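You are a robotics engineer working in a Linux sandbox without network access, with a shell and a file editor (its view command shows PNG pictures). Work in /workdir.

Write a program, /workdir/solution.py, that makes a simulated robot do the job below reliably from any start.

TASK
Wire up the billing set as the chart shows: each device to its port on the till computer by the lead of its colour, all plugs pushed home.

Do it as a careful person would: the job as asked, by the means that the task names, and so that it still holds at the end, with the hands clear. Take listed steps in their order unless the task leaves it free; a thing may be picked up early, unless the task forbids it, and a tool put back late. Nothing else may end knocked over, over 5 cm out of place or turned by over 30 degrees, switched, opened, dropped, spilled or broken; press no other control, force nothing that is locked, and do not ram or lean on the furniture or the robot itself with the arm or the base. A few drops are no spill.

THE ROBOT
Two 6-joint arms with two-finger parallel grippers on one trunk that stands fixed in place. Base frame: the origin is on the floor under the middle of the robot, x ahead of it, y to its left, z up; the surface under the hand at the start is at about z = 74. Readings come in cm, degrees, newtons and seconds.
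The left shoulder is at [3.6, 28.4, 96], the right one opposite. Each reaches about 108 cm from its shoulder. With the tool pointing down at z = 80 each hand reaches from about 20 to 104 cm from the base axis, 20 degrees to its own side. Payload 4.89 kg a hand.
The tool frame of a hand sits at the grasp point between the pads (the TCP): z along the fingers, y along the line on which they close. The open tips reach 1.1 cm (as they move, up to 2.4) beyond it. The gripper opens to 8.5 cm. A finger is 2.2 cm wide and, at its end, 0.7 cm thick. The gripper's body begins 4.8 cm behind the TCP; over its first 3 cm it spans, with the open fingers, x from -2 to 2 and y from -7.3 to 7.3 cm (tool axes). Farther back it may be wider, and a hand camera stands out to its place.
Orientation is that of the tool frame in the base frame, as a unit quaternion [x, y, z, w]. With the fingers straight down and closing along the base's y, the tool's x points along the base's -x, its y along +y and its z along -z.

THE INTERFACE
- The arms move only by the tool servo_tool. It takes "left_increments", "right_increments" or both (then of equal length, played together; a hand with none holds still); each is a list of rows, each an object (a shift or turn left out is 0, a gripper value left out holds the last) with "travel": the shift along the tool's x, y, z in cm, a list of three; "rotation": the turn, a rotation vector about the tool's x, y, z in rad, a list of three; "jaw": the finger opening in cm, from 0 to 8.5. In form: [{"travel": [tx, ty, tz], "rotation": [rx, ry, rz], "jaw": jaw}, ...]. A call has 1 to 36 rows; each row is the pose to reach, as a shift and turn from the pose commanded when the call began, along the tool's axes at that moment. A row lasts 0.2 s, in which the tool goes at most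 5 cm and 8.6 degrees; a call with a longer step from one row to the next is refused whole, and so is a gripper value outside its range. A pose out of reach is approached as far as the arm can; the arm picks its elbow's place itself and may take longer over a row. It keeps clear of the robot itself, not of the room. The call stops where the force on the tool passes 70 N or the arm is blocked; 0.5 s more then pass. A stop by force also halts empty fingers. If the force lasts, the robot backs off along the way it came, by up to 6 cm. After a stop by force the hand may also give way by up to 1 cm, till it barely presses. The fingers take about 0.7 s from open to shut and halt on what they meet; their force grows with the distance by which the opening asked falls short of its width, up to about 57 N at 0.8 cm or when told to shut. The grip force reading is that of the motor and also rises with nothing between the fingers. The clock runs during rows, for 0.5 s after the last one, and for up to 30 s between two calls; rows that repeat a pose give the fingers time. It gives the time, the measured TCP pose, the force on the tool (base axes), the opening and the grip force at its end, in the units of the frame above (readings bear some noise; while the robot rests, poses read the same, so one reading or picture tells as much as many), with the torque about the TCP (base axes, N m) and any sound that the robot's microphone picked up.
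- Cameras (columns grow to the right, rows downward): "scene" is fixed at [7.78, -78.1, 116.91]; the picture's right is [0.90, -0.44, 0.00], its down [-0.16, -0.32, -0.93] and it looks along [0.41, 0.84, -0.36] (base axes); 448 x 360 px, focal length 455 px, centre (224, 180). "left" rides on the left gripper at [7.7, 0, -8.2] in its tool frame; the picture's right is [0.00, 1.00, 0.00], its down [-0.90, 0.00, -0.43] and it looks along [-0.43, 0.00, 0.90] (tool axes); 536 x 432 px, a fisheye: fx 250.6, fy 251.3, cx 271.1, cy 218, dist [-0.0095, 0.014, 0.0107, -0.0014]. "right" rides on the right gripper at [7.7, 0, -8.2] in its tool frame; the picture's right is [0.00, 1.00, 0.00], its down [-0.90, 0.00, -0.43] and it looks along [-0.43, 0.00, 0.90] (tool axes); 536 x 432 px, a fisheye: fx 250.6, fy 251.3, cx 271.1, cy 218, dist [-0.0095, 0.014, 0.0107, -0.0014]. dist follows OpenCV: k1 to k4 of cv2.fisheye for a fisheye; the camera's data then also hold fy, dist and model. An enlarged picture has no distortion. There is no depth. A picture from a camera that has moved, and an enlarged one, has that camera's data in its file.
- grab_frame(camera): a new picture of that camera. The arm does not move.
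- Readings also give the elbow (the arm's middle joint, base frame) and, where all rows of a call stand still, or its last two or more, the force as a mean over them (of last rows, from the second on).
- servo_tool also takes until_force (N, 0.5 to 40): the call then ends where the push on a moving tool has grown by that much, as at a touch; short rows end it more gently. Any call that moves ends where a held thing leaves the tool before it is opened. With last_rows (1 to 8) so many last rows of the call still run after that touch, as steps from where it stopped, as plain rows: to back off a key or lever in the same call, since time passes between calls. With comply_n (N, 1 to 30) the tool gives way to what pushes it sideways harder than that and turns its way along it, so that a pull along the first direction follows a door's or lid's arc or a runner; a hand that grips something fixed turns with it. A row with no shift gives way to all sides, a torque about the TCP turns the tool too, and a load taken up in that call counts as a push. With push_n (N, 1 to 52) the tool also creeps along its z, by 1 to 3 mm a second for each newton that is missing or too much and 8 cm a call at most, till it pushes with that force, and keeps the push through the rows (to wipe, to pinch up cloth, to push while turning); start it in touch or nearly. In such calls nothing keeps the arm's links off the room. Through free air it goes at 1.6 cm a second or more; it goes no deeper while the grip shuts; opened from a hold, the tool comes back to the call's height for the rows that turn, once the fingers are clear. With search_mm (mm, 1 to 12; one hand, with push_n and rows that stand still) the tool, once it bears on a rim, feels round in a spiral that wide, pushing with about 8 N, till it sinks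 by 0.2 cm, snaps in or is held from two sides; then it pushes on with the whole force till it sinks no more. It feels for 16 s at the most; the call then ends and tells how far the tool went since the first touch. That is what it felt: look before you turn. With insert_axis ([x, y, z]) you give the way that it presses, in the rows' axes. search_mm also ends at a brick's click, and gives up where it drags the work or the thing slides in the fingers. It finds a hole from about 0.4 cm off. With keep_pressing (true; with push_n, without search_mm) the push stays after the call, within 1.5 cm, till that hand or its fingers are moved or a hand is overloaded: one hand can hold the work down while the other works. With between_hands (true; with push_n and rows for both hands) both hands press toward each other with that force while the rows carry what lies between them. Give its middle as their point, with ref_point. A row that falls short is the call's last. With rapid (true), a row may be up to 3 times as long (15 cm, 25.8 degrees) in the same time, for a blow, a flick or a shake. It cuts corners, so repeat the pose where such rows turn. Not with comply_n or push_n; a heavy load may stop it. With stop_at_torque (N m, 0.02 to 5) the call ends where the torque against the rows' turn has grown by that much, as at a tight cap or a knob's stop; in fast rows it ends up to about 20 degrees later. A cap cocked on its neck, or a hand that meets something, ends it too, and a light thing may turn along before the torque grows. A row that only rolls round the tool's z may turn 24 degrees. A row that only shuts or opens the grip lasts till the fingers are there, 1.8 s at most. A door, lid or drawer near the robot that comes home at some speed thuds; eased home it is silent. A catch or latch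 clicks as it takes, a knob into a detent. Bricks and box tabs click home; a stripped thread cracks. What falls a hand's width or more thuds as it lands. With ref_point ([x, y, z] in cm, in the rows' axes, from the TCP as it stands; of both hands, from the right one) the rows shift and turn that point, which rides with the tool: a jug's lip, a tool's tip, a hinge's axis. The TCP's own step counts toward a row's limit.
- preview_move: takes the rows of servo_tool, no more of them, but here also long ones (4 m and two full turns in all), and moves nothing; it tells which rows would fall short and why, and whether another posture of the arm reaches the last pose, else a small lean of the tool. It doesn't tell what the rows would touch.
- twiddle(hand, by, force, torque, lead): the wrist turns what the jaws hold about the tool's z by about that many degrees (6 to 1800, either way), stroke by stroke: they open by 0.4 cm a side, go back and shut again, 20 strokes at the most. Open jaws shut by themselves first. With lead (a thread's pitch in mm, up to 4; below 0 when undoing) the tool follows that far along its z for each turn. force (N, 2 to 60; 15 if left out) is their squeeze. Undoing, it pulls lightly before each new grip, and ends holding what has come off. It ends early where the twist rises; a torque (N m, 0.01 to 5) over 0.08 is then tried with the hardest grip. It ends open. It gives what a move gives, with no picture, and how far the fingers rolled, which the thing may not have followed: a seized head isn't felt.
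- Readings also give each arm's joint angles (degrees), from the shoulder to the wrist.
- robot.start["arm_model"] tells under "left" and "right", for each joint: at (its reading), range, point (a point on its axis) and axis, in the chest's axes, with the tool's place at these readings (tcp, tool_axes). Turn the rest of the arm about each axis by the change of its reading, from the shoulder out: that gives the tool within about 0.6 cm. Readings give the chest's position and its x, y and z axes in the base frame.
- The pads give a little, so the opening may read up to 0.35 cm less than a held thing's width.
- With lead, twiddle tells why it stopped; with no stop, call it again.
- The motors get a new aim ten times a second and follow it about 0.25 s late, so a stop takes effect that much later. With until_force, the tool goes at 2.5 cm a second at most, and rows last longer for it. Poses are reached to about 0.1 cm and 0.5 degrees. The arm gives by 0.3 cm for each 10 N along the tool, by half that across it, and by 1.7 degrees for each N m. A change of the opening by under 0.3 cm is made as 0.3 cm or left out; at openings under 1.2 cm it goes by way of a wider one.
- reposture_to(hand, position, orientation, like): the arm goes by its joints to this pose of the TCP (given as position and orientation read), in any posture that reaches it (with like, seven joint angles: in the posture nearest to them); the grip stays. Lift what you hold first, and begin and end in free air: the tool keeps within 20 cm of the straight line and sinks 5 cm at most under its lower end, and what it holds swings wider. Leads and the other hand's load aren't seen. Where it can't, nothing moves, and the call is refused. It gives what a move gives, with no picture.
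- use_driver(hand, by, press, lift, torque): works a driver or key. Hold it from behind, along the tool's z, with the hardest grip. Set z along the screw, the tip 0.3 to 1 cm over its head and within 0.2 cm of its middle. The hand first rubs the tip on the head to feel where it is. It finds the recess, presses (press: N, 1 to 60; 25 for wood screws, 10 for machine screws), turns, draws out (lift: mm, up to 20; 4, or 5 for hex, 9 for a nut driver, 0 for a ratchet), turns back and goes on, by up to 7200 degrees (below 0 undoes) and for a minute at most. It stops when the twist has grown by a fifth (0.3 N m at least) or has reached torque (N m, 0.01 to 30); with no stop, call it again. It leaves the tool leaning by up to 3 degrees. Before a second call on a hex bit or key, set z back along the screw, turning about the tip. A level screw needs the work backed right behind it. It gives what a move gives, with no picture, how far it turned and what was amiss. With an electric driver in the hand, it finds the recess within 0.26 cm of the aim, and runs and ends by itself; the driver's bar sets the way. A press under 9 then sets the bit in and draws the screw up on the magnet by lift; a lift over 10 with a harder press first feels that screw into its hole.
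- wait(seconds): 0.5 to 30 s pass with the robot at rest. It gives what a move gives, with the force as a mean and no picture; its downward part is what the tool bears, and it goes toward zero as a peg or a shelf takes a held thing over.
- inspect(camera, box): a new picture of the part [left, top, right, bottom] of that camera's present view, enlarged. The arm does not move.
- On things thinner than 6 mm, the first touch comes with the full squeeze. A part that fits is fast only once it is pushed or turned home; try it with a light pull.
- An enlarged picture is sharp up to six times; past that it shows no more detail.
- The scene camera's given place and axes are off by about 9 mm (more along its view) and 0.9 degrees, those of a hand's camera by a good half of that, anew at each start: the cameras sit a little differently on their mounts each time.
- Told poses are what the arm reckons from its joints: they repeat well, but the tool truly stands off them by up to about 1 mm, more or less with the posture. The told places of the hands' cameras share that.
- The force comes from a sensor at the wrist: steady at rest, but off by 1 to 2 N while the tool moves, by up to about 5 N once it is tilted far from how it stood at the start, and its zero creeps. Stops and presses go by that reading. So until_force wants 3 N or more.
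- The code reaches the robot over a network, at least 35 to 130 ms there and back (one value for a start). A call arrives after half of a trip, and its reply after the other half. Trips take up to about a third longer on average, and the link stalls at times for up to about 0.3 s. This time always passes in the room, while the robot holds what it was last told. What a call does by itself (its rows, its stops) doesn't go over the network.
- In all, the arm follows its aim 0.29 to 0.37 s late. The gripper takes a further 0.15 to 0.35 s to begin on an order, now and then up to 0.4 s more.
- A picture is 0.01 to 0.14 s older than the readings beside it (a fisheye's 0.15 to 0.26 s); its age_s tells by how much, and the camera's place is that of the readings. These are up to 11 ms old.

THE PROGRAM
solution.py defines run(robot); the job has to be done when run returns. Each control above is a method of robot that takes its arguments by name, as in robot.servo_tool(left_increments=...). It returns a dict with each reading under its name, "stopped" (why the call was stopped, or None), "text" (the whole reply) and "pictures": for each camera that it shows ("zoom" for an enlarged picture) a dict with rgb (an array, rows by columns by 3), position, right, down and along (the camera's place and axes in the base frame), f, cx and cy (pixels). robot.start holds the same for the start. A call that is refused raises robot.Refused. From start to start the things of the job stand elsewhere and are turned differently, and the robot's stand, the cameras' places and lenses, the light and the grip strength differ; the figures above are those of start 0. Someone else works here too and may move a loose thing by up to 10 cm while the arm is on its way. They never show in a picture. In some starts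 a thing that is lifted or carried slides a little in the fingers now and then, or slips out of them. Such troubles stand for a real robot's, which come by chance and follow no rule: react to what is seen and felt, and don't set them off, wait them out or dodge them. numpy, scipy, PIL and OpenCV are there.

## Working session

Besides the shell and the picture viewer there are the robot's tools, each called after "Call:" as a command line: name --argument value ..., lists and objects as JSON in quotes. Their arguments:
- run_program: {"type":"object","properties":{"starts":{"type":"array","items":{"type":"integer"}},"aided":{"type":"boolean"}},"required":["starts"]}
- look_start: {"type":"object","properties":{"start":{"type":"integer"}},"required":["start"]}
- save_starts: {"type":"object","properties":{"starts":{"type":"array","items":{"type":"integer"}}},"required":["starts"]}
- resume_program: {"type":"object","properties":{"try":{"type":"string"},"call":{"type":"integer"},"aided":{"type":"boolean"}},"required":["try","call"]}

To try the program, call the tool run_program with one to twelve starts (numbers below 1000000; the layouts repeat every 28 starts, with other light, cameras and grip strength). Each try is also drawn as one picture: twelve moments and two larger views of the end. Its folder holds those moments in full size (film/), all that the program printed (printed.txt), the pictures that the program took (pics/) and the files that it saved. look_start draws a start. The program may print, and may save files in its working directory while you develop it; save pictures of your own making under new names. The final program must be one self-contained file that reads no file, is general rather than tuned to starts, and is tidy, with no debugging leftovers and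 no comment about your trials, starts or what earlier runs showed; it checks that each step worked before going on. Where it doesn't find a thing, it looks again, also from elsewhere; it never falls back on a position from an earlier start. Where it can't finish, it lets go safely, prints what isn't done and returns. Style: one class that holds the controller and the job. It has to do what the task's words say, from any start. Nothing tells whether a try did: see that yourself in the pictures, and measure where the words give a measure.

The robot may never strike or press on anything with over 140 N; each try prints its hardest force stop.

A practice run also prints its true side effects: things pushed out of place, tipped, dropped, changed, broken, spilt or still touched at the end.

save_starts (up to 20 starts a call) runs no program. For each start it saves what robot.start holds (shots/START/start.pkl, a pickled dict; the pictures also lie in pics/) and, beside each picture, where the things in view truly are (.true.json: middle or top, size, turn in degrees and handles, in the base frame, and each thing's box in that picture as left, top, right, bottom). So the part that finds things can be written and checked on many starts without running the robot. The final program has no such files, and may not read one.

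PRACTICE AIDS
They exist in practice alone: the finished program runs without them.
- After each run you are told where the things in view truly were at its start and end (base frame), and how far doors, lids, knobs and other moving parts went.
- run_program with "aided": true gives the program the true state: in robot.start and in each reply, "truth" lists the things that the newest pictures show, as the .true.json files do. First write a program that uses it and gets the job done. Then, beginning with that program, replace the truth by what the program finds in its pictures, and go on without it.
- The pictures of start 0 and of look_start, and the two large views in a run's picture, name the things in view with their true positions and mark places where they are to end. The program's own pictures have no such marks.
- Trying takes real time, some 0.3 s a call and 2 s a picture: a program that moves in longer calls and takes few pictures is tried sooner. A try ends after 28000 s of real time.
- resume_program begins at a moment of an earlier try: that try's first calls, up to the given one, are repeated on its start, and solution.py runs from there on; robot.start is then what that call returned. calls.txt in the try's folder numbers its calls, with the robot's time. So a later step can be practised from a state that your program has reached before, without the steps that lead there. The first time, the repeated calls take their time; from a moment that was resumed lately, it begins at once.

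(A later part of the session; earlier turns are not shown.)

```bash
cd /workdir && sed -n 1,370p src/d_job.py
```

```text
    # ----- the leads on the table -----

    def look_down(self, spots):
        """Views of the table from above, from {hand: (ahead, left)} of the middle of the counter."""
        self.convey({hand: (located(self.counter, 95, (ahead - 7.5, left, 0)), tool_axes(0, 0))
                     for hand, (ahead, left) in spots.items()}, jaws=dict.fromkeys(spots, 8.5), step=4, hold=2)
        return [self.look(hand, located(self.counter, TABLE_Z, (ahead - 11, left, 0)), 35)
                for hand, (ahead, left) in spots.items()]

    def survey(self, shift):
        """Look down on the counter with both cameras."""
        self.read_table(self.look_down({hand: (shift[0], shift[1] + SIDE[hand] * 17 - 3) for hand in HANDS}))

    def read_table(self, views):
        """Work out from a left and a right view where each lead lies, and which others lie on it."""
        self.grid = grid = table_grid(self.counter[:2] - (31, 38), self.counter[:2] + (8, 34.5))
        eyes = [view["eye"] for view in views]
        left, right = (lead_masks(view, grid) for view in views)
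        on_left = grid[..., 1] > np.mean(eyes, axis=0)[1]
        masks = {colour: np.where(on_left, left[colour], right[colour]) for colour in COLOURS}
        self.note_plugs(masks, eyes)
        self.courses, self.covers = {}, dict.fromkeys(COLOURS, ())
        for colour, plugs in self.plugs.items():
            seated = [self.seat_of(colour, end) for end in ENDS if (colour, end) in self.filled]
            while len(plugs + seated) < 2:
                bulk = cv2.blur(masks[colour], (15, 15))
                start = (plugs + seated + [grid.reshape(-1, 3)[bulk.argmax()]])[0]
                guess = guess_plug(masks, grid, colour, start)
                self.note("guess", colour, guess)
                if guess is None:
                    break
                plugs.append(guess)
            plugs.sort(key=lambda place: -place[1])
            if len(plugs + seated) == 2:
                self.courses[colour] = trace_cable(masks, grid, colour, *plugs, *seated)
                self.covers[colour] = covered_by(masks, grid, colour, self.courses[colour])

    def note_plugs(self, masks, eyes):
        """Note the loose plugs that these masks of the leads show."""
        self.masks = masks
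        for colour in COLOURS:
            self.others[colour] = other_leads(masks, colour)
            self.plugs[colour] = [
                place for place in find_plugs(masks[colour], self.grid, colour, eyes)
                if clearance(located(place, LYING_Z, [[0, 0, 0]]), self.blocks()) > 0][:len(self.open_ends(colour))]

    def look_for(self, colour, hand, expected):
        """Where the loose plug lies of the lead that the other hand holds.

        If it doesn't show, the place where it was expected is given, and noted as one to avoid.
        """
        side = SIDE[hand]
        left = side * max(side * expected[1], side * self.aim[OTHER[hand]][0][1] + HANDS_APART + 3)
        left = min(left, self.counter[1] + 30)
        view, = self.look_down({hand: (0, left - self.counter[1])})
        masks, seen = lead_masks(view, self.grid), abs(self.grid[..., 1] - left) < 18
        self.note_plugs({other: np.where(seen, masks[other], self.masks[other] * (other != colour))
                         for other in COLOURS}, [view["eye"]])
        self.note("look for", colour, hand, self.plugs[colour], expected)
        if not self.plugs[colour]:
            self.missed.append(expected)
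        return (self.plugs[colour] + [expected])[0]

    def loop(self, colour):
        """The course of a lead between its sockets, as it lies or as it is going to."""
        if colour in self.courses and not self.open_ends(colour):
            return self.courses[colour]
        return loop_between([self.socket(colour, end) for end in ENDS])

    def wired(self):
        return [colour for colour in COLOURS if colour in self.places and not self.open_ends(colour)]

    def loops_over(self, colour):
        """The wired leads that lie on this one."""
        return [other for other in self.covers[colour] if other in self.wired()]

    def near_loop(self, place, loops, margin=0.0):
        """Whether the fingers might catch one of these leads' loops at a place."""
        axis = located(place, 0, patch_points((-0.3, 0.6, 1.5), [0]))
        return any(distance_to(self.loop(other), axis) < 1.6 + margin for other in loops)

    def on_counter(self, place):
        return -25 < place[0] - self.counter[0] < 0 and -30 < place[1] - self.counter[1] < 31

    # ----- planning -----

    def room(self, hand, place, width, side=0):
        """How much the housings and the arm's own base leave to spare for taking something at a place."""
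        place, width = gripped(place, width, side)
        position, axes = grasp_pose(place, 0.35, UPRIGHT if side else TILT)
        wrist = (position - 27 * axes[:, 2])[:2] - ARM_BASE[hand]
        if np.linalg.norm(wrist) > 85 or abs(wrap(place[2]) - bearing(wrist)) > 160 or abs(wrap(place[2])) > 175:
            return -5.0
        return min((np.linalg.norm(wrist) - 28.5) / 2,
                   clearance(position + gripper_points(width + GAPE) @ axes.T, self.blocks()) - 0.4)

    def snag(self, colour, place, width, side=0, margin=0.0):
        """How much the other leads hinder a grasp at a place, and whether one has failed there."""
        plugs = [(plug, plug_block(other)) for other, places in self.plugs.items() for plug in places
                 if other != colour or np.linalg.norm((plug - place)[:2]) > 1.5]
        crowd = crowding(self.others[colour], self.grid, place, width + margin)
        buried = overlaid(self.others[colour], self.grid, place, width + margin)
        missed = any(np.linalg.norm((place - other)[:2]) < 1.5 + margin for other in self.missed)
        barred = (clearance(finger_points(*gripped(place, width, side)), plugs) < 0.05 + margin
                  or (width == CABLE and crowd > 0.1))
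        return TOO_AWKWARD * (barred + buried + missed + self.near_loop(place, self.wired(), margin)) + min(crowd, 1.5)

    def hindrance(self, colour, hand, plug, margin=0.0):
        """How much hinders a hand in taking a plug, with this much room to spare."""
        lack = margin - self.room(hand, plug, PLUG[colour][0])
        return (self.snag(colour, plug, PLUG[colour][0], 0, margin) + (lack > 0) * (TOO_AWKWARD + min(lack, 4))
                + max(-SIDE[hand] * plug[1], 0) / 15)

    def prospect(self, colour, hand, plug):
        """The hindrance at a place that a plug has yet to be drawn to, and may miss a little."""
        return 0.85 * self.hindrance(colour, hand, plug) + 0.15 * self.hindrance(colour, hand, plug, 1.2)

    def snarl(self, colour, plugs, loops):
        """How badly a lead with these loose plugs would be caught, once wired, on the loops over it.

        It can be drawn out from under them, unless a plug lies within one.
        """
        if len(plugs) == 2 and not any(depth_in(self.loop(other), plug) > 0 for other in loops for plug in plugs):
            return 0.0
        sockets = [self.socket(colour, end)[1] for end in ENDS]
        ends = [plug[1] for plug in plugs] + [self.socket(colour, end)[1] for end in ENDS if (colour, end) in self.filled]
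        strands = [self.socket(other, end)[1] for other in loops for end in ENDS]
        detour = 2 * (np.ptp(sockets + [y for y in strands if min(ends) - 2 < y < max(ends) + 2]) - np.ptp(sockets))
        return len(loops) + detour / 10 + 2 * TOO_AWKWARD * (np.ptp(sockets) + detour > TAUT)

    def haul_plan(self, colour, hand, holds, here, lift=5):
        """Where a hand that holds one of the plugs {hand: place} here, this high, had best go for the other to be free.

        Gives the cost, the hand's place and height (None if it is to stay), and where the other plug lies then.
        """
        other, loops = OTHER[hand], self.loops_over(colour)
        plug = holds[other]
        lifts_loop = self.near_loop(holds[hand], loops, 10)
        heights = [height for height in HAUL_REACH if height > lift - 2]
        best = (np.inf, None, None, plug)
        if apart({hand: here, other: plug}):
            best = (self.hindrance(colour, other, plug) + self.snarl(colour, [holds[hand], plug], loops), None, None, plug)
        for depth, out, height in itertools.product(range(8, 27, 3), range(16, 38, 3), heights):
            spot = located(self.counter, 0, (-depth, SIDE[hand] * out, 0))
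            far = drawn_along(plug, here, spot, HAUL_REACH[heights[0]], 3)
            far = drawn_along(far, spot, spot, HAUL_REACH[height])
            spot[2] = bearing(spot - far)
            cost = (0.5 + np.linalg.norm((spot - here)[:2]) / 15 + np.linalg.norm((far - plug)[:2]) / 6
                    + height / (6 if lifts_loop else 40) + max(height - 21, 0) / 6
                    + 2 * max(self.counter[0] - far[0] - 26, 0))
            shoved = SIDE[hand] * (plug[1] - far[1]) > 0.5
            if cost < best[0] and not shoved and apart({hand: spot, other: far}, 3) and self.room(hand, spot, 2) > 0.5:
                cost += self.prospect(colour, other, far) + self.snarl(colour, [holds[hand], far], loops)
                best = min(best, (cost, spot, height, far), key=lambda plan: plan[0])
        return best

    def grasps(self, colour):
        """How awkward it is to get a lead's loose plugs in hand, which hand takes which, and which hands begin."""
        plugs = self.plugs[colour]
        snarl = self.snarl(colour, plugs, self.loops_over(colour))
        if len(plugs) == 1:
            options = [(self.hindrance(colour, hand, plugs[0]) + snarl
                        + 2 * (self.end_for(colour, hand) == "device" and hand != DEVICE_HAND[colour]),
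                        {hand: plugs[0]}, (hand,)) for hand in HANDS]
        else:
            holds = dict(zip(HANDS, plugs))
            costs = {hand: self.hindrance(colour, hand, plug) for hand, plug in holds.items()}
            options = [(sum(costs.values()) + snarl if apart(holds) else np.inf, holds, HANDS)]
            for hand, cost in costs.items():
                worthwhile = cost < min(options[0][0], TOO_AWKWARD)
                haul = self.haul_plan(colour, hand, holds, holds[hand])[0] if worthwhile else np.inf
                options.append((cost + 1 + min(haul, TOO_AWKWARD), holds, (hand,)))
        return min(options, key=lambda option: option[0])

    def end_for(self, colour, hand):
        """The end of a lead that this hand is to plug in."""
        return self.open_ends(colour)[0 if hand == DEVICE_HAND[colour] else -1]

    def order_cost(self, order, cramped):
        """How awkward it is to wire the leads in this order, as each one's loop falls on the later ones.

        A lead should come early if it lies on others, far back or cramped, and at once if it is half wired.
        """
        cost = 0.0
        for k, colour in enumerate(order):
            plugs = self.plugs[colour]
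            points = self.courses[colour][::20] if colour in self.courses else plugs
            loops = self.loops_over(colour) + [
                other for other in order[:k] if max(depth_in(self.loop(other), point) for point in points) > 0]
            depth = self.counter[0] - np.mean(plugs, axis=0)[0]
            cost += (min(self.snarl(colour, plugs, loops) / 2, 4) + len(loops) * (0.5 + 2.5 * cramped[colour])
                     + 2 * sum(self.near_loop(plug, order[:k], 0.8) for plug in plugs)
                     + 8 * len(set(self.covers[colour]) & set(order[k:]))
                     + k * (10 * (len(self.open_ends(colour)) == 1) - 0.15 * depth))
        return cost

    def next_lead(self):
        """The lead to begin with in the best order; the reader's has to wait for the printer to move."""
        ready = [colour for colour in COLOURS if self.plugs[colour] and colour in self.places]
        waiting = self.printer_excess() > 0.8
        cramped = {colour: any(max(self.room(hand, plug, PLUG[colour][0]) for hand in HANDS) < 0
                               for plug in self.plugs[colour]) for colour in ready}
        orders = [order for order in itertools.permutations(ready) if order
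                  and not (waiting and "red" in order and (order[0] == "red" or "blue" in order[order.index("red"):]))]
        best = min(orders, key=lambda order: 3 * self.setbacks[order[0]] + self.order_cost(order, cramped), default=[None])
        self.note("order", "".join(str(c)[0] for c in best), {c[0]: "".join(o[0] for o in v) for c, v in self.covers.items() if v})  # dev
        return best[0]

    def tug_holds(self, colour):
        """How a hand could take a lead: the effort, the hand, the place, width and side, and how far along it is."""
        course = self.courses[colour]
        arc = arc_lengths(course)
        holds = [(plug, PLUG[colour][0], side, length)
                 for plug, length in zip(self.plugs[colour], (0, arc[-1])) for side in (0, 1, -1)]
        for k in np.searchsorted(arc, np.arange(6, arc[-1] - 7, 2.5)):
            yaw = bearing(course[k - 6] - course[k + 6])
            holds += [(np.array([*course[k, :2], wrap(yaw + turn)]), CABLE, 0, arc[k]) for turn in (0, 180)]
        for (place, width, side, length), hand in itertools.product(holds, HANDS):
            effort = (self.snag(colour, place, width, side) + 2 * (width == CABLE) + 2.5 * abs(side)
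                      + abs(wrap(place[2] - 90 * side)) / 60 + max(-SIDE[hand] * place[1], 0) / 5)
            if effort < TOO_AWKWARD and self.room(hand, place, width, side) > 0:
                yield effort, hand, place, width, side, length

    def awkwardness(self, colour, plugs, rate):
        """How awkwardly a lead lies with these loose plugs.

        If it lies stretched across the counter, one free plug is enough to haul the other by.
        """
        snarl = self.snarl(colour, plugs, self.loops_over(colour)) / len(plugs) ** 2
        if len(plugs) == 1:
            return min(rate(colour, hand, plugs[0]) for hand in HANDS) + snarl
        holds = dict(zip(HANDS, sorted(plugs, key=lambda plug: -plug[1])))
        best, worst = sorted(rate(colour, *hold) for hold in holds.items())
        stretched = holds["left"][1] - holds["right"][1] > 34
        return best + (worst / 4 if stretched else worst + TOO_AWKWARD * (not apart(holds))) + snarl

    def tug_result(self, colour, place, target, length):
        """How awkward a lead is left, and how much disorder is made, by drawing it from a place to a target.

        The place lies this far along the lead.
        """
        course, plugs = self.courses[colour], self.plugs[colour]
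        whole, path = arc_lengths(course)[-1], np.linspace(place, target, 20)[3:]
        ends = [drawn_along(end, place, target, part, give) for end, part, give in
                zip([*plugs, course[-1]], (length, whole - length), (2, 2 if len(plugs) == 2 else np.inf))]
        slack = max(whole - np.linalg.norm((ends[0] - ends[1])[:2]), 0)
        taut = len(plugs) == 1 and (ends.pop() != course[-1]).any()
        moved = [end for end, plug in zip(ends, plugs) if (end != plug).any()]
        if (taut or not all(map(self.on_counter, moved))
                or any(distance_to(self.loop(other), path) < 1.8 for other in self.wired())):
            return np.inf, np.inf
        crossed = sum(distance_to(self.courses[other], path) < 0.8 for other in self.courses if other != colour)
        disorder = crossed * (1 + max(place[0] - target[0], 0) / 2) + slack * (len(plugs) - 1) / 5
        return self.awkwardness(colour, ends, self.prospect), disorder

    def tug_plans(self, colour):
        """Ways to draw a lead a short way to where its plugs are freer, the best first.

        Each is its cost, the hand, the place, width and side of what that takes, and the place to draw it to.
        """
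        plans, wanted = [], self.awkwardness(colour, self.plugs[colour], self.hindrance) - 3
        for effort, hand, place, width, side, length in sorted(self.tug_holds(colour), key=lambda hold: hold[0]):
            least = min([plan[0] + 2 for plan in plans], default=np.inf)
            for distance, way in itertools.product((3, 5, 7, 10, 14, 19, 25, 32), range(0, 360, 20)):
                target, cost = place + distance * heading(way), effort + distance / 3
                if width != CABLE:
                    target[2] = bearing(target - self.courses[colour][0 if length else -1])
                if cost < least and self.on_counter(target) and self.room(hand, target, width, side) > 0.3:
                    result, trouble = self.tug_result(colour, place, target, length)
                    if result < wanted and cost + result + trouble < least:
                        least = cost + result + trouble
                        plans.append((least, hand, place, width, side, target))
        return sorted(plans, key=lambda plan: plan[0])

    # ----- taking and leaving -----

    def take(self, colour, holds, width, side=0):
        """Close the hands on a lead at {hand: place}, on its plugs or, if that thin, its cable."""
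        cable = width == CABLE
        tilt = UPRIGHT if cable or side else TILT
        goals, openings = {}, {}
        for hand, place in holds.items():
            spot, span = gripped(place, width, side)
            goals[hand], openings[hand] = raised(grasp_pose(spot, 0, tilt), 11), span + GAPE
        failed = [hand for hand, pose in goals.items() if not self.reaches(hand, pose, raised(pose, -11))]
        if failed: self.note("NO REACH", failed, holds)  # dev
        if failed or not self.move(goals, openings, hold=2):
            self.missed += [holds[hand] for hand in failed or holds]
            return False
        places = {}
        for hand, place in holds.items():
            places[hand], crowd = self.look_closely(hand, colour, place, width, side)
            if places[hand] is None:
                self.note("NOT SEEN CLOSE", hand, colour, place)
                self.missed.append(place)
                return False
            height = 0.08 if cable else 0.45 if side else 0.6 if crowd > 0.1 else 0.33
            goals[hand] = grasp_pose(gripped(places[hand], width, side)[0], height, tilt)
        self.move({hand: raised(pose, 2) for hand, pose in goals.items()}, hold=0)
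        if not self.move(goals, step=0.5, until_force=10):
            failed = [max(goals, key=lambda hand: self.force(hand)[2])]
        if all(self.pose(hand)[0][2] < pose[0][2] + 0.25 for hand, pose in goals.items()):
            self.shut(goals)
            expected, tolerance = (3.45, 0.85) if side else (width, 0.25 if cable else 0.14)
            failed = [hand for hand in goals if abs(self.width(hand) - expected) > tolerance]
        if failed or max(self.pose(hand)[0][2] for hand in goals) > 76.9: self.note("grasp", colour, failed, {hand: (self.width(hand), self.pose(hand)[0][2]) for hand in goals})  # dev
        if failed:
            on_edge = [hand for hand in failed if not cable and not side and abs(self.width(hand) - PLUG[colour][1]) < 0.12]
            self.missed += [places[hand] for hand in failed if hand not in on_edge]
            for hand in on_edge:
                self.turn_over(colour, hand, places[hand])
            self.release(openings)
        elif not cable and not side:
            for hand, place in places.items():
                self.note_grip(hand, colour, place, TABLE_Z + PLUG[colour][1] / 2)
        return not failed

    def turn_over(self, colour, hand, place):
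        """Tip a plug that was taken as it lay on its side over to where there is room, and let go of it."""
        upright, middle = raised(self.aim[hand], 2.2), located(place, LYING_Z + 2.2, [0, 0, 0])
        self.rolls[colour] += 1
        for roll in np.multiply((58, 44, -58, -44), (-1) ** self.rolls[colour]) if self.rolls[colour] < 4 else ():
            turn = Rotation.from_rotvec(np.radians(roll) * heading(place[2])).as_matrix()
            position, axes = middle + turn @ (upright[0] - middle), turn @ upright[1]
            if (clearance(position + gripper_points(2.5) @ axes.T, self.blocks()) > 1
                    and self.reaches(hand, upright, (position, axes))):
                self.note("TURN OVER", colour, hand, roll)
                self.move({hand: upright}, step=1, hold=0)
                self.move({hand: (position, axes)}, step=0.5, until_force=8)
                self.move({hand: self.aim[hand]}, {hand: PLUG[colour][0] + 0.8}, hold=3, touching=True)
                self.move({hand: (self.aim[hand][0] - 3 * self.aim[hand][1][:, 2], self.aim[hand][1])}, step=1, hold=0)
                self.move({hand: raised(upright, 4)}, step=1)
                return
        self.missed.append(place)

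    def look_closely(self, hand, colour, place, width, side):
        """The exact place of the plug or cable under a hand, or None, and how crowded it is there."""
        view = self.look(hand, located(place, LYING_Z, [0, 0, 0]), 19)
        grid = table_grid(place[:2] - 6, place[:2] + 6)
        masks = lead_masks(view, grid)
        found = (find_cable(masks[colour], grid, place) if width == CABLE else
                 [align_front(masks[colour], grid, seen, colour, view["eye"])
                  for seen in find_plugs(masks[colour], grid, colour, [view["eye"]])])
        others = other_leads(masks, colour)
        for seen in found:
            if (np.linalg.norm((seen - place)[:2]) < 1.8 and abs(wrap(seen[2] - place[2])) < 25
                    and self.room(hand, seen, width, side) > -0.3 and not overlaid(others, grid, seen, width)):
                return seen, crowding(others, grid, seen, width)
        return None, 0.0

    def shut(self, hands):
        self.move({hand: self.aim[hand] for hand in hands}, dict.fromkeys(hands, 0.0), hold=3, touching=True)

    def note_grip(self, hand, colour, place, z):
        """Remember where in the hand a plug sits that lay level, and how far off the camera reads that."""
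        position, axes = self.pose(hand)
        middle = located(place, z, [0, 0, 0])
        self.grips[hand] = grip = np.r_[(middle - position) @ hand_axes(axes) * (1, 0, 1), 0]
        self.misreadings[hand].append(fit_grip([self.look(hand, middle, 18)], grip, colour) - grip)
        self.note("ref", hand, colour, self.misreadings[hand][-1][2:])

    def follow_grip(self, hand, views, colour, tolerance):
        """Tell whether the tip of the plug in a hand has slid by more than this, and note how it sits then."""
        expected = self.grips[hand] * (1, 0, 1, 1) + np.median(self.misreadings[hand], axis=0)
        seen = fit_grip(views, expected, colour)
        _, _, rise, pitch = seen - expected
        slid = abs(rise + (BODY / 2 + PLUG[colour][2]) * np.radians(pitch)) > tolerance or abs(pitch) > 40 * tolerance
        if slid:
            self.grips[hand] = self.grips[hand] + seen - expected
```

```bash
cd /workdir && sed -n 371,730p src/d_job.py
```

```text
        self.grips[hand][1] = 0.7 * np.mean([held_aside(view, seen, colour) for view in views])
        self.note("SLID" if slid else "grip", hand, colour, (seen - expected)[2:], self.grips[hand][1])  # dev
        return slid

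    def release(self, openings):
        """Open the hands by so much and lift them off."""
        for hand in openings:
            self.grips.pop(hand, None)
        self.move({hand: self.aim[hand] for hand in openings}, openings, hold=2, touching=True)
        self.move({hand: raised(self.aim[hand], 2) for hand in openings}, step=1, hold=0)
        self.convey({hand: (self.at_height(hand, 90)[0] - hand_axes(self.aim[hand][1])[:, 0], self.aim[hand][1])
                     for hand in openings})

    def tug(self, colour):
        """Draw a lead across the table to where its plugs can be taken; tells whether that was tried."""
        for cost, hand, place, width, side, target in self.tug_plans(colour) if colour in self.courses else []:
            (start, span), (end, _) = gripped(place, width, side), gripped(target, width, side)
            self.make_way(OTHER[hand], start, end)
            if self.reaches(hand, grasp_pose(start, 0), grasp_pose(end, 0)):
                break
        else:
            return False
        self.note("tug", colour, cost, hand, place, width, side, target)
        if self.take(colour, {hand: place}, width, side):
            position, axes = self.aim[hand]
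            self.move({hand: (position + 1.8 * UP, axes)}, step=1, hold=0)
            turned = level_axes(end[2] - start[2]) @ axes
            self.move({hand: (position + np.r_[(end - start)[:2], 1.8], turned)}, step=0.5, hold=0, until_force=5)
            self.move({hand: self.at_height(hand, position[2] + 0.2)}, step=0.5, until_force=6)
            self.release({hand: span + GAPE})
        return True

    def haul(self, hand, spot, height):
        """Draw a lead along by the plug in a hand, to a spot and up to a height there.

        From high up the hand comes down a little again, for the other plug to lie flat.
        """
        self.make_way(OTHER[hand])
        pose = grasp_pose(spot, 0)
        for lift in (max(self.lift_of(hand), 5), height):
            if not self.convey({hand: raised(pose, lift)}, until_force=5):
                break
        if self.lift_of(hand) > 22:
            self.convey({hand: raised(self.aim[hand], 20 - self.lift_of(hand))})

    def lift_of(self, hand):
        """How high a hand's fingertips are above the table."""
        return self.aim[hand][0][2] - FINGERTIP - TABLE_Z

    def fetch(self, colour, holds):
        """With one of a lead's plugs {hand: place} in hand, haul the other free and take it; tells whether it did."""
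        hand, = self.grips
        other, width, hauls = OTHER[hand], PLUG[colour][0], 0
        self.convey({hand: self.at_height(hand, max(self.aim[hand][0][2], LOW_Z)),
                     other: self.at_height(other, max(self.aim[other][0][2], 95))})
        for _ in range(7):
            plug = holds[other] = self.look_for(colour, other, holds[other])
            if hand not in self.grips:
                break
            cost, spot, height, far = self.haul_plan(colour, hand, holds, self.aim[hand][0], self.lift_of(hand))
            self.note("haul", colour, hand, cost, spot, height, far)
            if spot is not None and hauls < 4:
                holds[other], hauls = far, hauls + 1
                self.haul(hand, spot, height)
            elif cost >= 2 * TOO_AWKWARD or self.room(other, plug, width) < -0.2:
                break
            elif self.take(colour, {other: plug}, width):
                return True
        return False

    def pick_up(self, colour, holds, first):
        """Take a lead's loose plugs {hand: place}, with these hands first, and lift it.

        A plug that slips out is fetched again. If the second plug can't be had, the first is laid
        down; only after several such setbacks is it kept, to be plugged in by itself.
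        """
        if len(first) == 1:
            self.make_way(OTHER[first[0]], holds[first[0]])
        if self.take(colour, {hand: holds[hand] for hand in first}, PLUG[colour][0]):
            for _ in range(3):
                complete = len(self.grips) in (0, len(holds)) or self.fetch(colour, holds)
                if not complete and self.grips and self.setbacks[colour] < 2:
                    hand, = self.grips
                    self.lay_down(colour, hand, holds[OTHER[hand]])
                if self.grips:
                    self.lift_out(colour, list(holds.values()))
                if not complete or len(self.grips) in (0, len(holds)):
                    break

    def lay_down(self, colour, hand, far=None):
        """Put the plug that a hand holds on a free spot of the table nearby.

        If the other plug lies loose at a far place, a spot is preferred where the lead comes to lie straight.
        """
        here, width = self.aim[hand][0], PLUG[colour][0]
        yaw = bearing(hand_axes(self.aim[hand][1])[:, 0])
        costs = {}
        for x, y in itertools.product(here[0] + np.arange(-14, 15), here[1] + np.arange(-14, 15)):
            spot = np.array([x, y, yaw if far is None else bearing((x, y) - far[:2])])
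            if self.on_counter(spot) and x > self.counter[0] - 22 and self.room(hand, spot, width) > 2:
                slack = 0 if far is None else max(TAUT - np.linalg.norm((spot - far)[:2]), 0)
                costs[tuple(spot)] = np.linalg.norm((spot - here)[:2]) + 2 * slack + 4 * self.snag(colour, spot, width, 0, 1)
        self.note("LAY DOWN", colour, hand, self.grips[hand])
        if costs:
            self.convey({hand: raised(grasp_pose(min(costs, key=costs.get), 0), 4)}, until_force=8)
        self.move({hand: self.at_height(hand, TABLE_Z + FINGERTIP + 0.4)}, step=0.5, until_force=4)
        self.release({hand: width + GAPE})

    def lift_out(self, colour, plugs):
        """Lift the lead that was taken at these places, and draw it out from under the loops of those wired."""
        loops = [other for other in self.loops_over(colour)
                 if distance_to(self.loop(other), np.linspace(plugs[0], plugs[-1], 40)) < 1.5]
        self.note("lift", colour, self.covers[colour], self.snarl(colour, plugs, loops))
        poses = {hand: self.at_height(hand, max(self.aim[hand][0][2], LOW_Z)) for hand in self.grips}
        self.convey(poses)
        if len(self.grips) == 2 and loops and not self.snarl(colour, plugs, loops):
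            clear = min([self.loop(other)[:, 0].min() - 5 for other in loops] + [self.counter[0] - 20])
            clear = max(clear, 26, self.counter[0] - 27)
            x = {hand: min(self.aim[hand][0][0], clear) for hand in HANDS}
            half = np.sqrt(TAUT ** 2 - (x["left"] - x["right"]) ** 2) / 2
            across = bearing((x["left"] - x["right"], 2 * half))
            middle = np.clip(np.mean([self.aim[hand][0][1] for hand in HANDS]),
                             0.9 * (26 - x["right"]), 0.9 * (x["left"] - 26))
            drawn = {hand: (np.array([x[hand], middle + SIDE[hand] * half, LOW_Z]),
                            tool_axes(across + 90 * (SIDE[hand] - 1), TILT)) for hand in HANDS}
            if self.convey(drawn, until_force=5):
                poses = drawn
        if self.grips:
            front = min(place[0] for place in self.places.values()) - 8
            self.convey({hand: (np.array([min(position[0], front), position[1], CARRYING_Z]), axes)
                         for hand, (position, axes) in poses.items() if hand in self.grips})

    # ----- plugging -----

    def present(self, colour, end, hand):
        """Bring a hand's plug over the place before a socket, and the other hand out of its way."""
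        socket, other = self.socket(colour, end), OTHER[hand]
        aside = self.parked(other)
        if other in self.grips:
            apart = max(27, np.ptp([self.socket(colour, either)[1] for either in ENDS]))
            aside = np.array([self.counter[0] - 10, socket[1] + SIDE[other] * apart, CARRYING_Z]), tool_axes(0, TILT)
        self.convey({hand: raised(plugging_pose(socket, self.grips[hand], 7), 6.5), other: aside})

    def sight(self, colour, end, hand, gap, reach):
        """Hold the plug's tip this far before its socket and look for that within reach.

        Gives the view (None if the hand didn't get there) and whether it shows the socket.
        """
        socket, gap = self.socket(colour, end), gap + PLUG[colour][2]
        if hand in self.grips:
            self.move({hand: plugging_pose(socket, self.grips[hand], gap)}, step=0.5, hold=2, until_force=12)
        if hand not in self.grips or self.reading["stopped"]:
            return None, False
        view = self.look(hand, located(socket, SOCKET_Z, [-gap / 2 - 1.4, 0, 0]), 18)
        score, place = find_rim(view, socket, colour, reach)
        shade = label_shade(view, place)
        label = min(COLOURS, key=lambda other: np.linalg.norm(shade - self.shades[hand][other]))
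        self.note("RIM" if score < 0.6 or label != colour else "rim", colour, end, score, label, (place - socket)[:2])  # dev
        found = score > 0.3 and label == colour
        if found:
            self.set_socket(colour, end, place)
        return view, found

    def approach(self, colour, end, hand):
        """Bring a plug right before its socket, looking for that anew if it has moved; tells whether it is there."""
        for _ in range(2):
            self.present(colour, end, hand)
            far, found = self.sight(colour, end, hand, 3.5, 1.5)
            near, found = self.sight(colour, end, hand, 1.3, 0.5) if found else (None, False)
            if near and (self.follow_grip(hand, [far, near], colour, 0.22) or found):
                return True
            if hand not in self.grips or not self.find_again(hand, colour, end) or hand not in self.grips:
                break
        return False

    def back_off(self, colour, end, hand):
        """Draw a plug back from its socket and see anew where both are; tells whether it came free."""
        position, axes = self.aim[hand]
        self.move({hand: (position - 1.5 * heading(self.socket(colour, end)[2]), axes)}, step=0.5)
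        near, found = self.sight(colour, end, hand, 1.3, 1.2)
        far, again = self.sight(colour, end, hand, 2.8, 0.5 if found else 1.2) if near else (None, False)
        if far and (found or again):
            self.follow_grip(hand, [far, near], colour, 0.12)
            return True
        return False

    def push(self, colour, end, hand, gap):
        """Push the plug in from this gap till it snaps home; if it bears on the rim, feel for the hole.

        A light device slides back to the rail behind it first; after a long way it is drawn out again.
        """
        socket = self.socket(colour, end)
        ahead = heading(socket[2])
        home, axes = plugging_pose(socket, self.grips[hand], 0)
        if not self.move({hand: (home - gap * ahead, axes)}, step=1, hold=2):
            return False
        home = home + self.aim[hand][0] - self.pose(hand)[0]
        rest, load, snapped, moved, slid = self.force(hand), 0.0, False, True, 0.0
        trace = []  # dev
        while moved and load < 39 and gap > -12 and not snapped and hand in self.grips:
            gap -= 0.45 if load < 6 else 0.25
            moved = self.move({hand: (home - gap * ahead, axes)}, step=0.25, touching=True)
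            load, snapped = (rest - self.force(hand)) @ ahead, self.heard_snap()
            if load < 12:
                slid = max((self.pose(hand)[0] - home) @ ahead + 0.5, 0)
            trace.append(f"{(self.pose(hand)[0] - home) @ ahead:.1f}:{load:.0f}")  # dev
        self.move({hand: self.pose(hand)}, touching=True)
        if not snapped and hand in self.grips:
            self.move({hand: self.aim[hand]}, touching=True, push_n=48, search_mm=5, insert_axis=(ahead @ axes).tolist())
            snapped = self.heard_snap()
            self.aim[hand] = self.pose(hand)
            trace.append(f"SEARCH {(self.pose(hand)[0] - home) @ level_axes(socket[2])} {self.reading.get('heard')} {self.reading['stopped']}")  # dev
        self.note("push" if snapped else "PUSH FAILED", colour, end, " ".join(trace))
        self.set_socket(colour, end, socket + slid * ahead)
        if snapped and slid > 3.5:
            self.draw_aside(colour, end, hand, (3 - slid) * ahead)
        return snapped

    def heard_snap(self):
        return "snap" in str(self.reading.get("heard"))

    def draw_aside(self, colour, end, hand, shift):
        """Slide a device over the table by the seated plug that a hand holds."""
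        self.move({hand: (self.aim[hand][0] + shift, self.aim[hand][1])}, step=0.25, touching=True)
        self.set_socket(colour, end, self.socket(colour, end) + shift)

    def leave(self, colour, end, hand):
        """Let go of a seated plug; the printer is first drawn aside by it if the reader needs room."""
        excess = self.printer_excess()
        if (colour, end) == ("blue", "device") and self.filled[colour, end] and excess > 0.3:
            self.draw_aside(colour, end, hand, min(excess, 2.5) * heading(self.places[colour][2] + 90))
        self.release({hand: PLUG[colour][0] + 0.8})

    def plug_in(self, colour, end, hand):
        """Put the plug that a hand holds into a socket; if that fails twice, the plug is laid down.

        One that neither snaps home nor comes free again is left in the socket, to be checked.
        """
        for _ in range(2 * self.approach(colour, end, hand)):
            _, _, up, pitch = self.grips[hand]
            if not (-3.0 < up < -1.3 and -22 < pitch < 16):
                break
            snapped = self.push(colour, end, hand, PLUG[colour][2] + 0.5)
            if snapped or not self.back_off(colour, end, hand):
                self.filled[colour, end] = snapped
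                self.leave(colour, end, hand)
                return
        if hand in self.grips:
            self.lay_down(colour, hand)

    def take_seated(self, colour, end, hand, gap):
        """Close a hand on a plug that sticks in its socket, this far from home."""
        place, width = self.seat_of(colour, end, gap), PLUG[colour][0]
        position, axes = grasp_pose(place, SOCKET_Z - TABLE_Z - 0.3)
        self.move({hand: (position + (-3, 0, 12), axes), OTHER[hand]: self.parked(OTHER[hand])}, {hand: width + GAPE})
        if self.move({hand: (position + (-0.4, 0, 2.5), axes)}, step=0.5, until_force=8):
            if self.move({hand: (position, axes)}, step=0.5, until_force=8):
                self.shut([hand])
        self.note("take seated", colour, end, gap, self.width(hand))
        if abs(self.width(hand) - width) > 0.2:
            self.release({hand: width + 0.8})
            return False
        self.note_grip(hand, colour, place, SOCKET_Z)
        return True

    def wire(self, colour):
        """One go at a lead: free it, or take its loose plugs and put them in."""
        awkward, holds, first = self.grasps(colour)
        self.note("plan", colour, awkward, first)
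        if awkward >= TOO_AWKWARD and self.tug(colour):
            self.setbacks[colour] += 0.3
            return
        if all(self.room(hand, holds[hand], PLUG[colour][0]) > 0 for hand in first):
            self.pick_up(colour, holds, first)
        for hand in (DEVICE_HAND[colour], OTHER[DEVICE_HAND[colour]]):
            if hand in self.grips:
                self.plug_in(colour, self.end_for(colour, hand), hand)
        if self.open_ends(colour):
            self.setbacks[colour] += 1

    def check(self, colour, end):
        """See whether a plug is home; one that isn't is pushed again or counted as loose."""
        hand, snapped, best = DEVICE_HAND[colour], self.filled[colour, end], (0.0, 0.0)
        for yaw in (0, 22, -22):
            socket = self.socket(colour, end)
            target = located(socket, LABEL_Z, [0, 0, 0])
            self.move({hand: viewpoint(target, 21, socket[2] + yaw, 16), OTHER[hand]: self.parked(OTHER[hand])},
                      {hand: 8.5}, hold=2)
            view = self.look(hand, target - (1, 0, 1), 12)
            contrast, place = find_labels(view, socket, (1.5, 1.5), {colour: 0}, self.shades[hand], turns=(0,))
            place, misfit = fit_labels(view, place, {colour: 0})
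            place[2] = socket[2]
            score, gap = plug_gap(view, place, colour)
            rim = find_rim(view, place, colour, 0.3)[0]
            self.note("check" if contrast > 0.2 and misfit < 0.08 and score > 0.3 and gap < 0.3 and rim < 0.5 else "CHECK", colour, end, place - socket, contrast, misfit, rim, score, gap)
            if contrast < 0.1 or misfit > 0.08:
                continue
            if rim > 0.85:
                del self.filled[colour, end]
                return False
            if score > 0.25 and gap < (0.4 if snapped else 0.1):
                self.filled[colour, end] = True
                return True
            self.set_socket(colour, end, place)
            best = max(best, (score, gap))
        if snapped and best[0] <= 0.25:
            return True
        del self.filled[colour, end]
        if self.take_seated(colour, end, hand, best[1]):
            self.push(colour, end, hand, best[1])
            self.filled[colour, end] = True
            self.leave(colour, end, hand)
        return False

    def work(self):
        """Wire one lead after another, till all plugs are seen to be home."""
        self.find_counter()
        for hand in HANDS:
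            self.calibrate(hand)
        shifts = itertools.cycle(((3, 6), (-3, -6), (0, 0)))
        shift = (0, 0)
        for _ in range(30):
            self.find_set()
            complete = len(self.filled) == len(COLOURS) * len(ENDS)
            doubtful = sorted((key for key, sure in self.filled.items() if complete or not sure),
                              key=lambda key: -self.socket(*key)[1])
            if all([self.check(*key) for key in doubtful]) and complete:
                return True
            if self.printer_excess() > 0.8 and self.filled.get(("blue", "device")):
                if self.take_seated("blue", "device", "left", 0):
                    self.leave("blue", "device", "left")
            self.survey(shift)
            colour = self.next_lead()
            if colour:
                self.wire(colour)
            if not colour or self.open_ends(colour):
                shift = next(shifts)
        return False

    def run(self):
        """Do the job, take the hands away, and tell what is left undone."""
        try:
            done = self.work()
        except (RuntimeError, self.robot.Refused) as error:
            done = False
            print(f"Stopped: {error}")
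        for hand in list(self.grips):
            self.move({hand: self.at_height(hand, TABLE_Z + FINGERTIP + 0.4)}, step=0.5, until_force=4)
            self.release({hand: 3.0})
        self.move({hand: self.at_height(hand, 102) for hand in HANDS})
        self.move({hand: self.parked(hand) for hand in HANDS})
        for colour, end in itertools.product(COLOURS, ENDS):
            if not self.filled.get((colour, end)):
                print(f"Not done: the {colour} lead is not home in the {DEVICE[colour] if end == 'device' else end}.")
        if not done and sum(self.filled.values()) == len(COLOURS) * len(ENDS):
            print("Not done: some plugs could not be seen to be home.")
```

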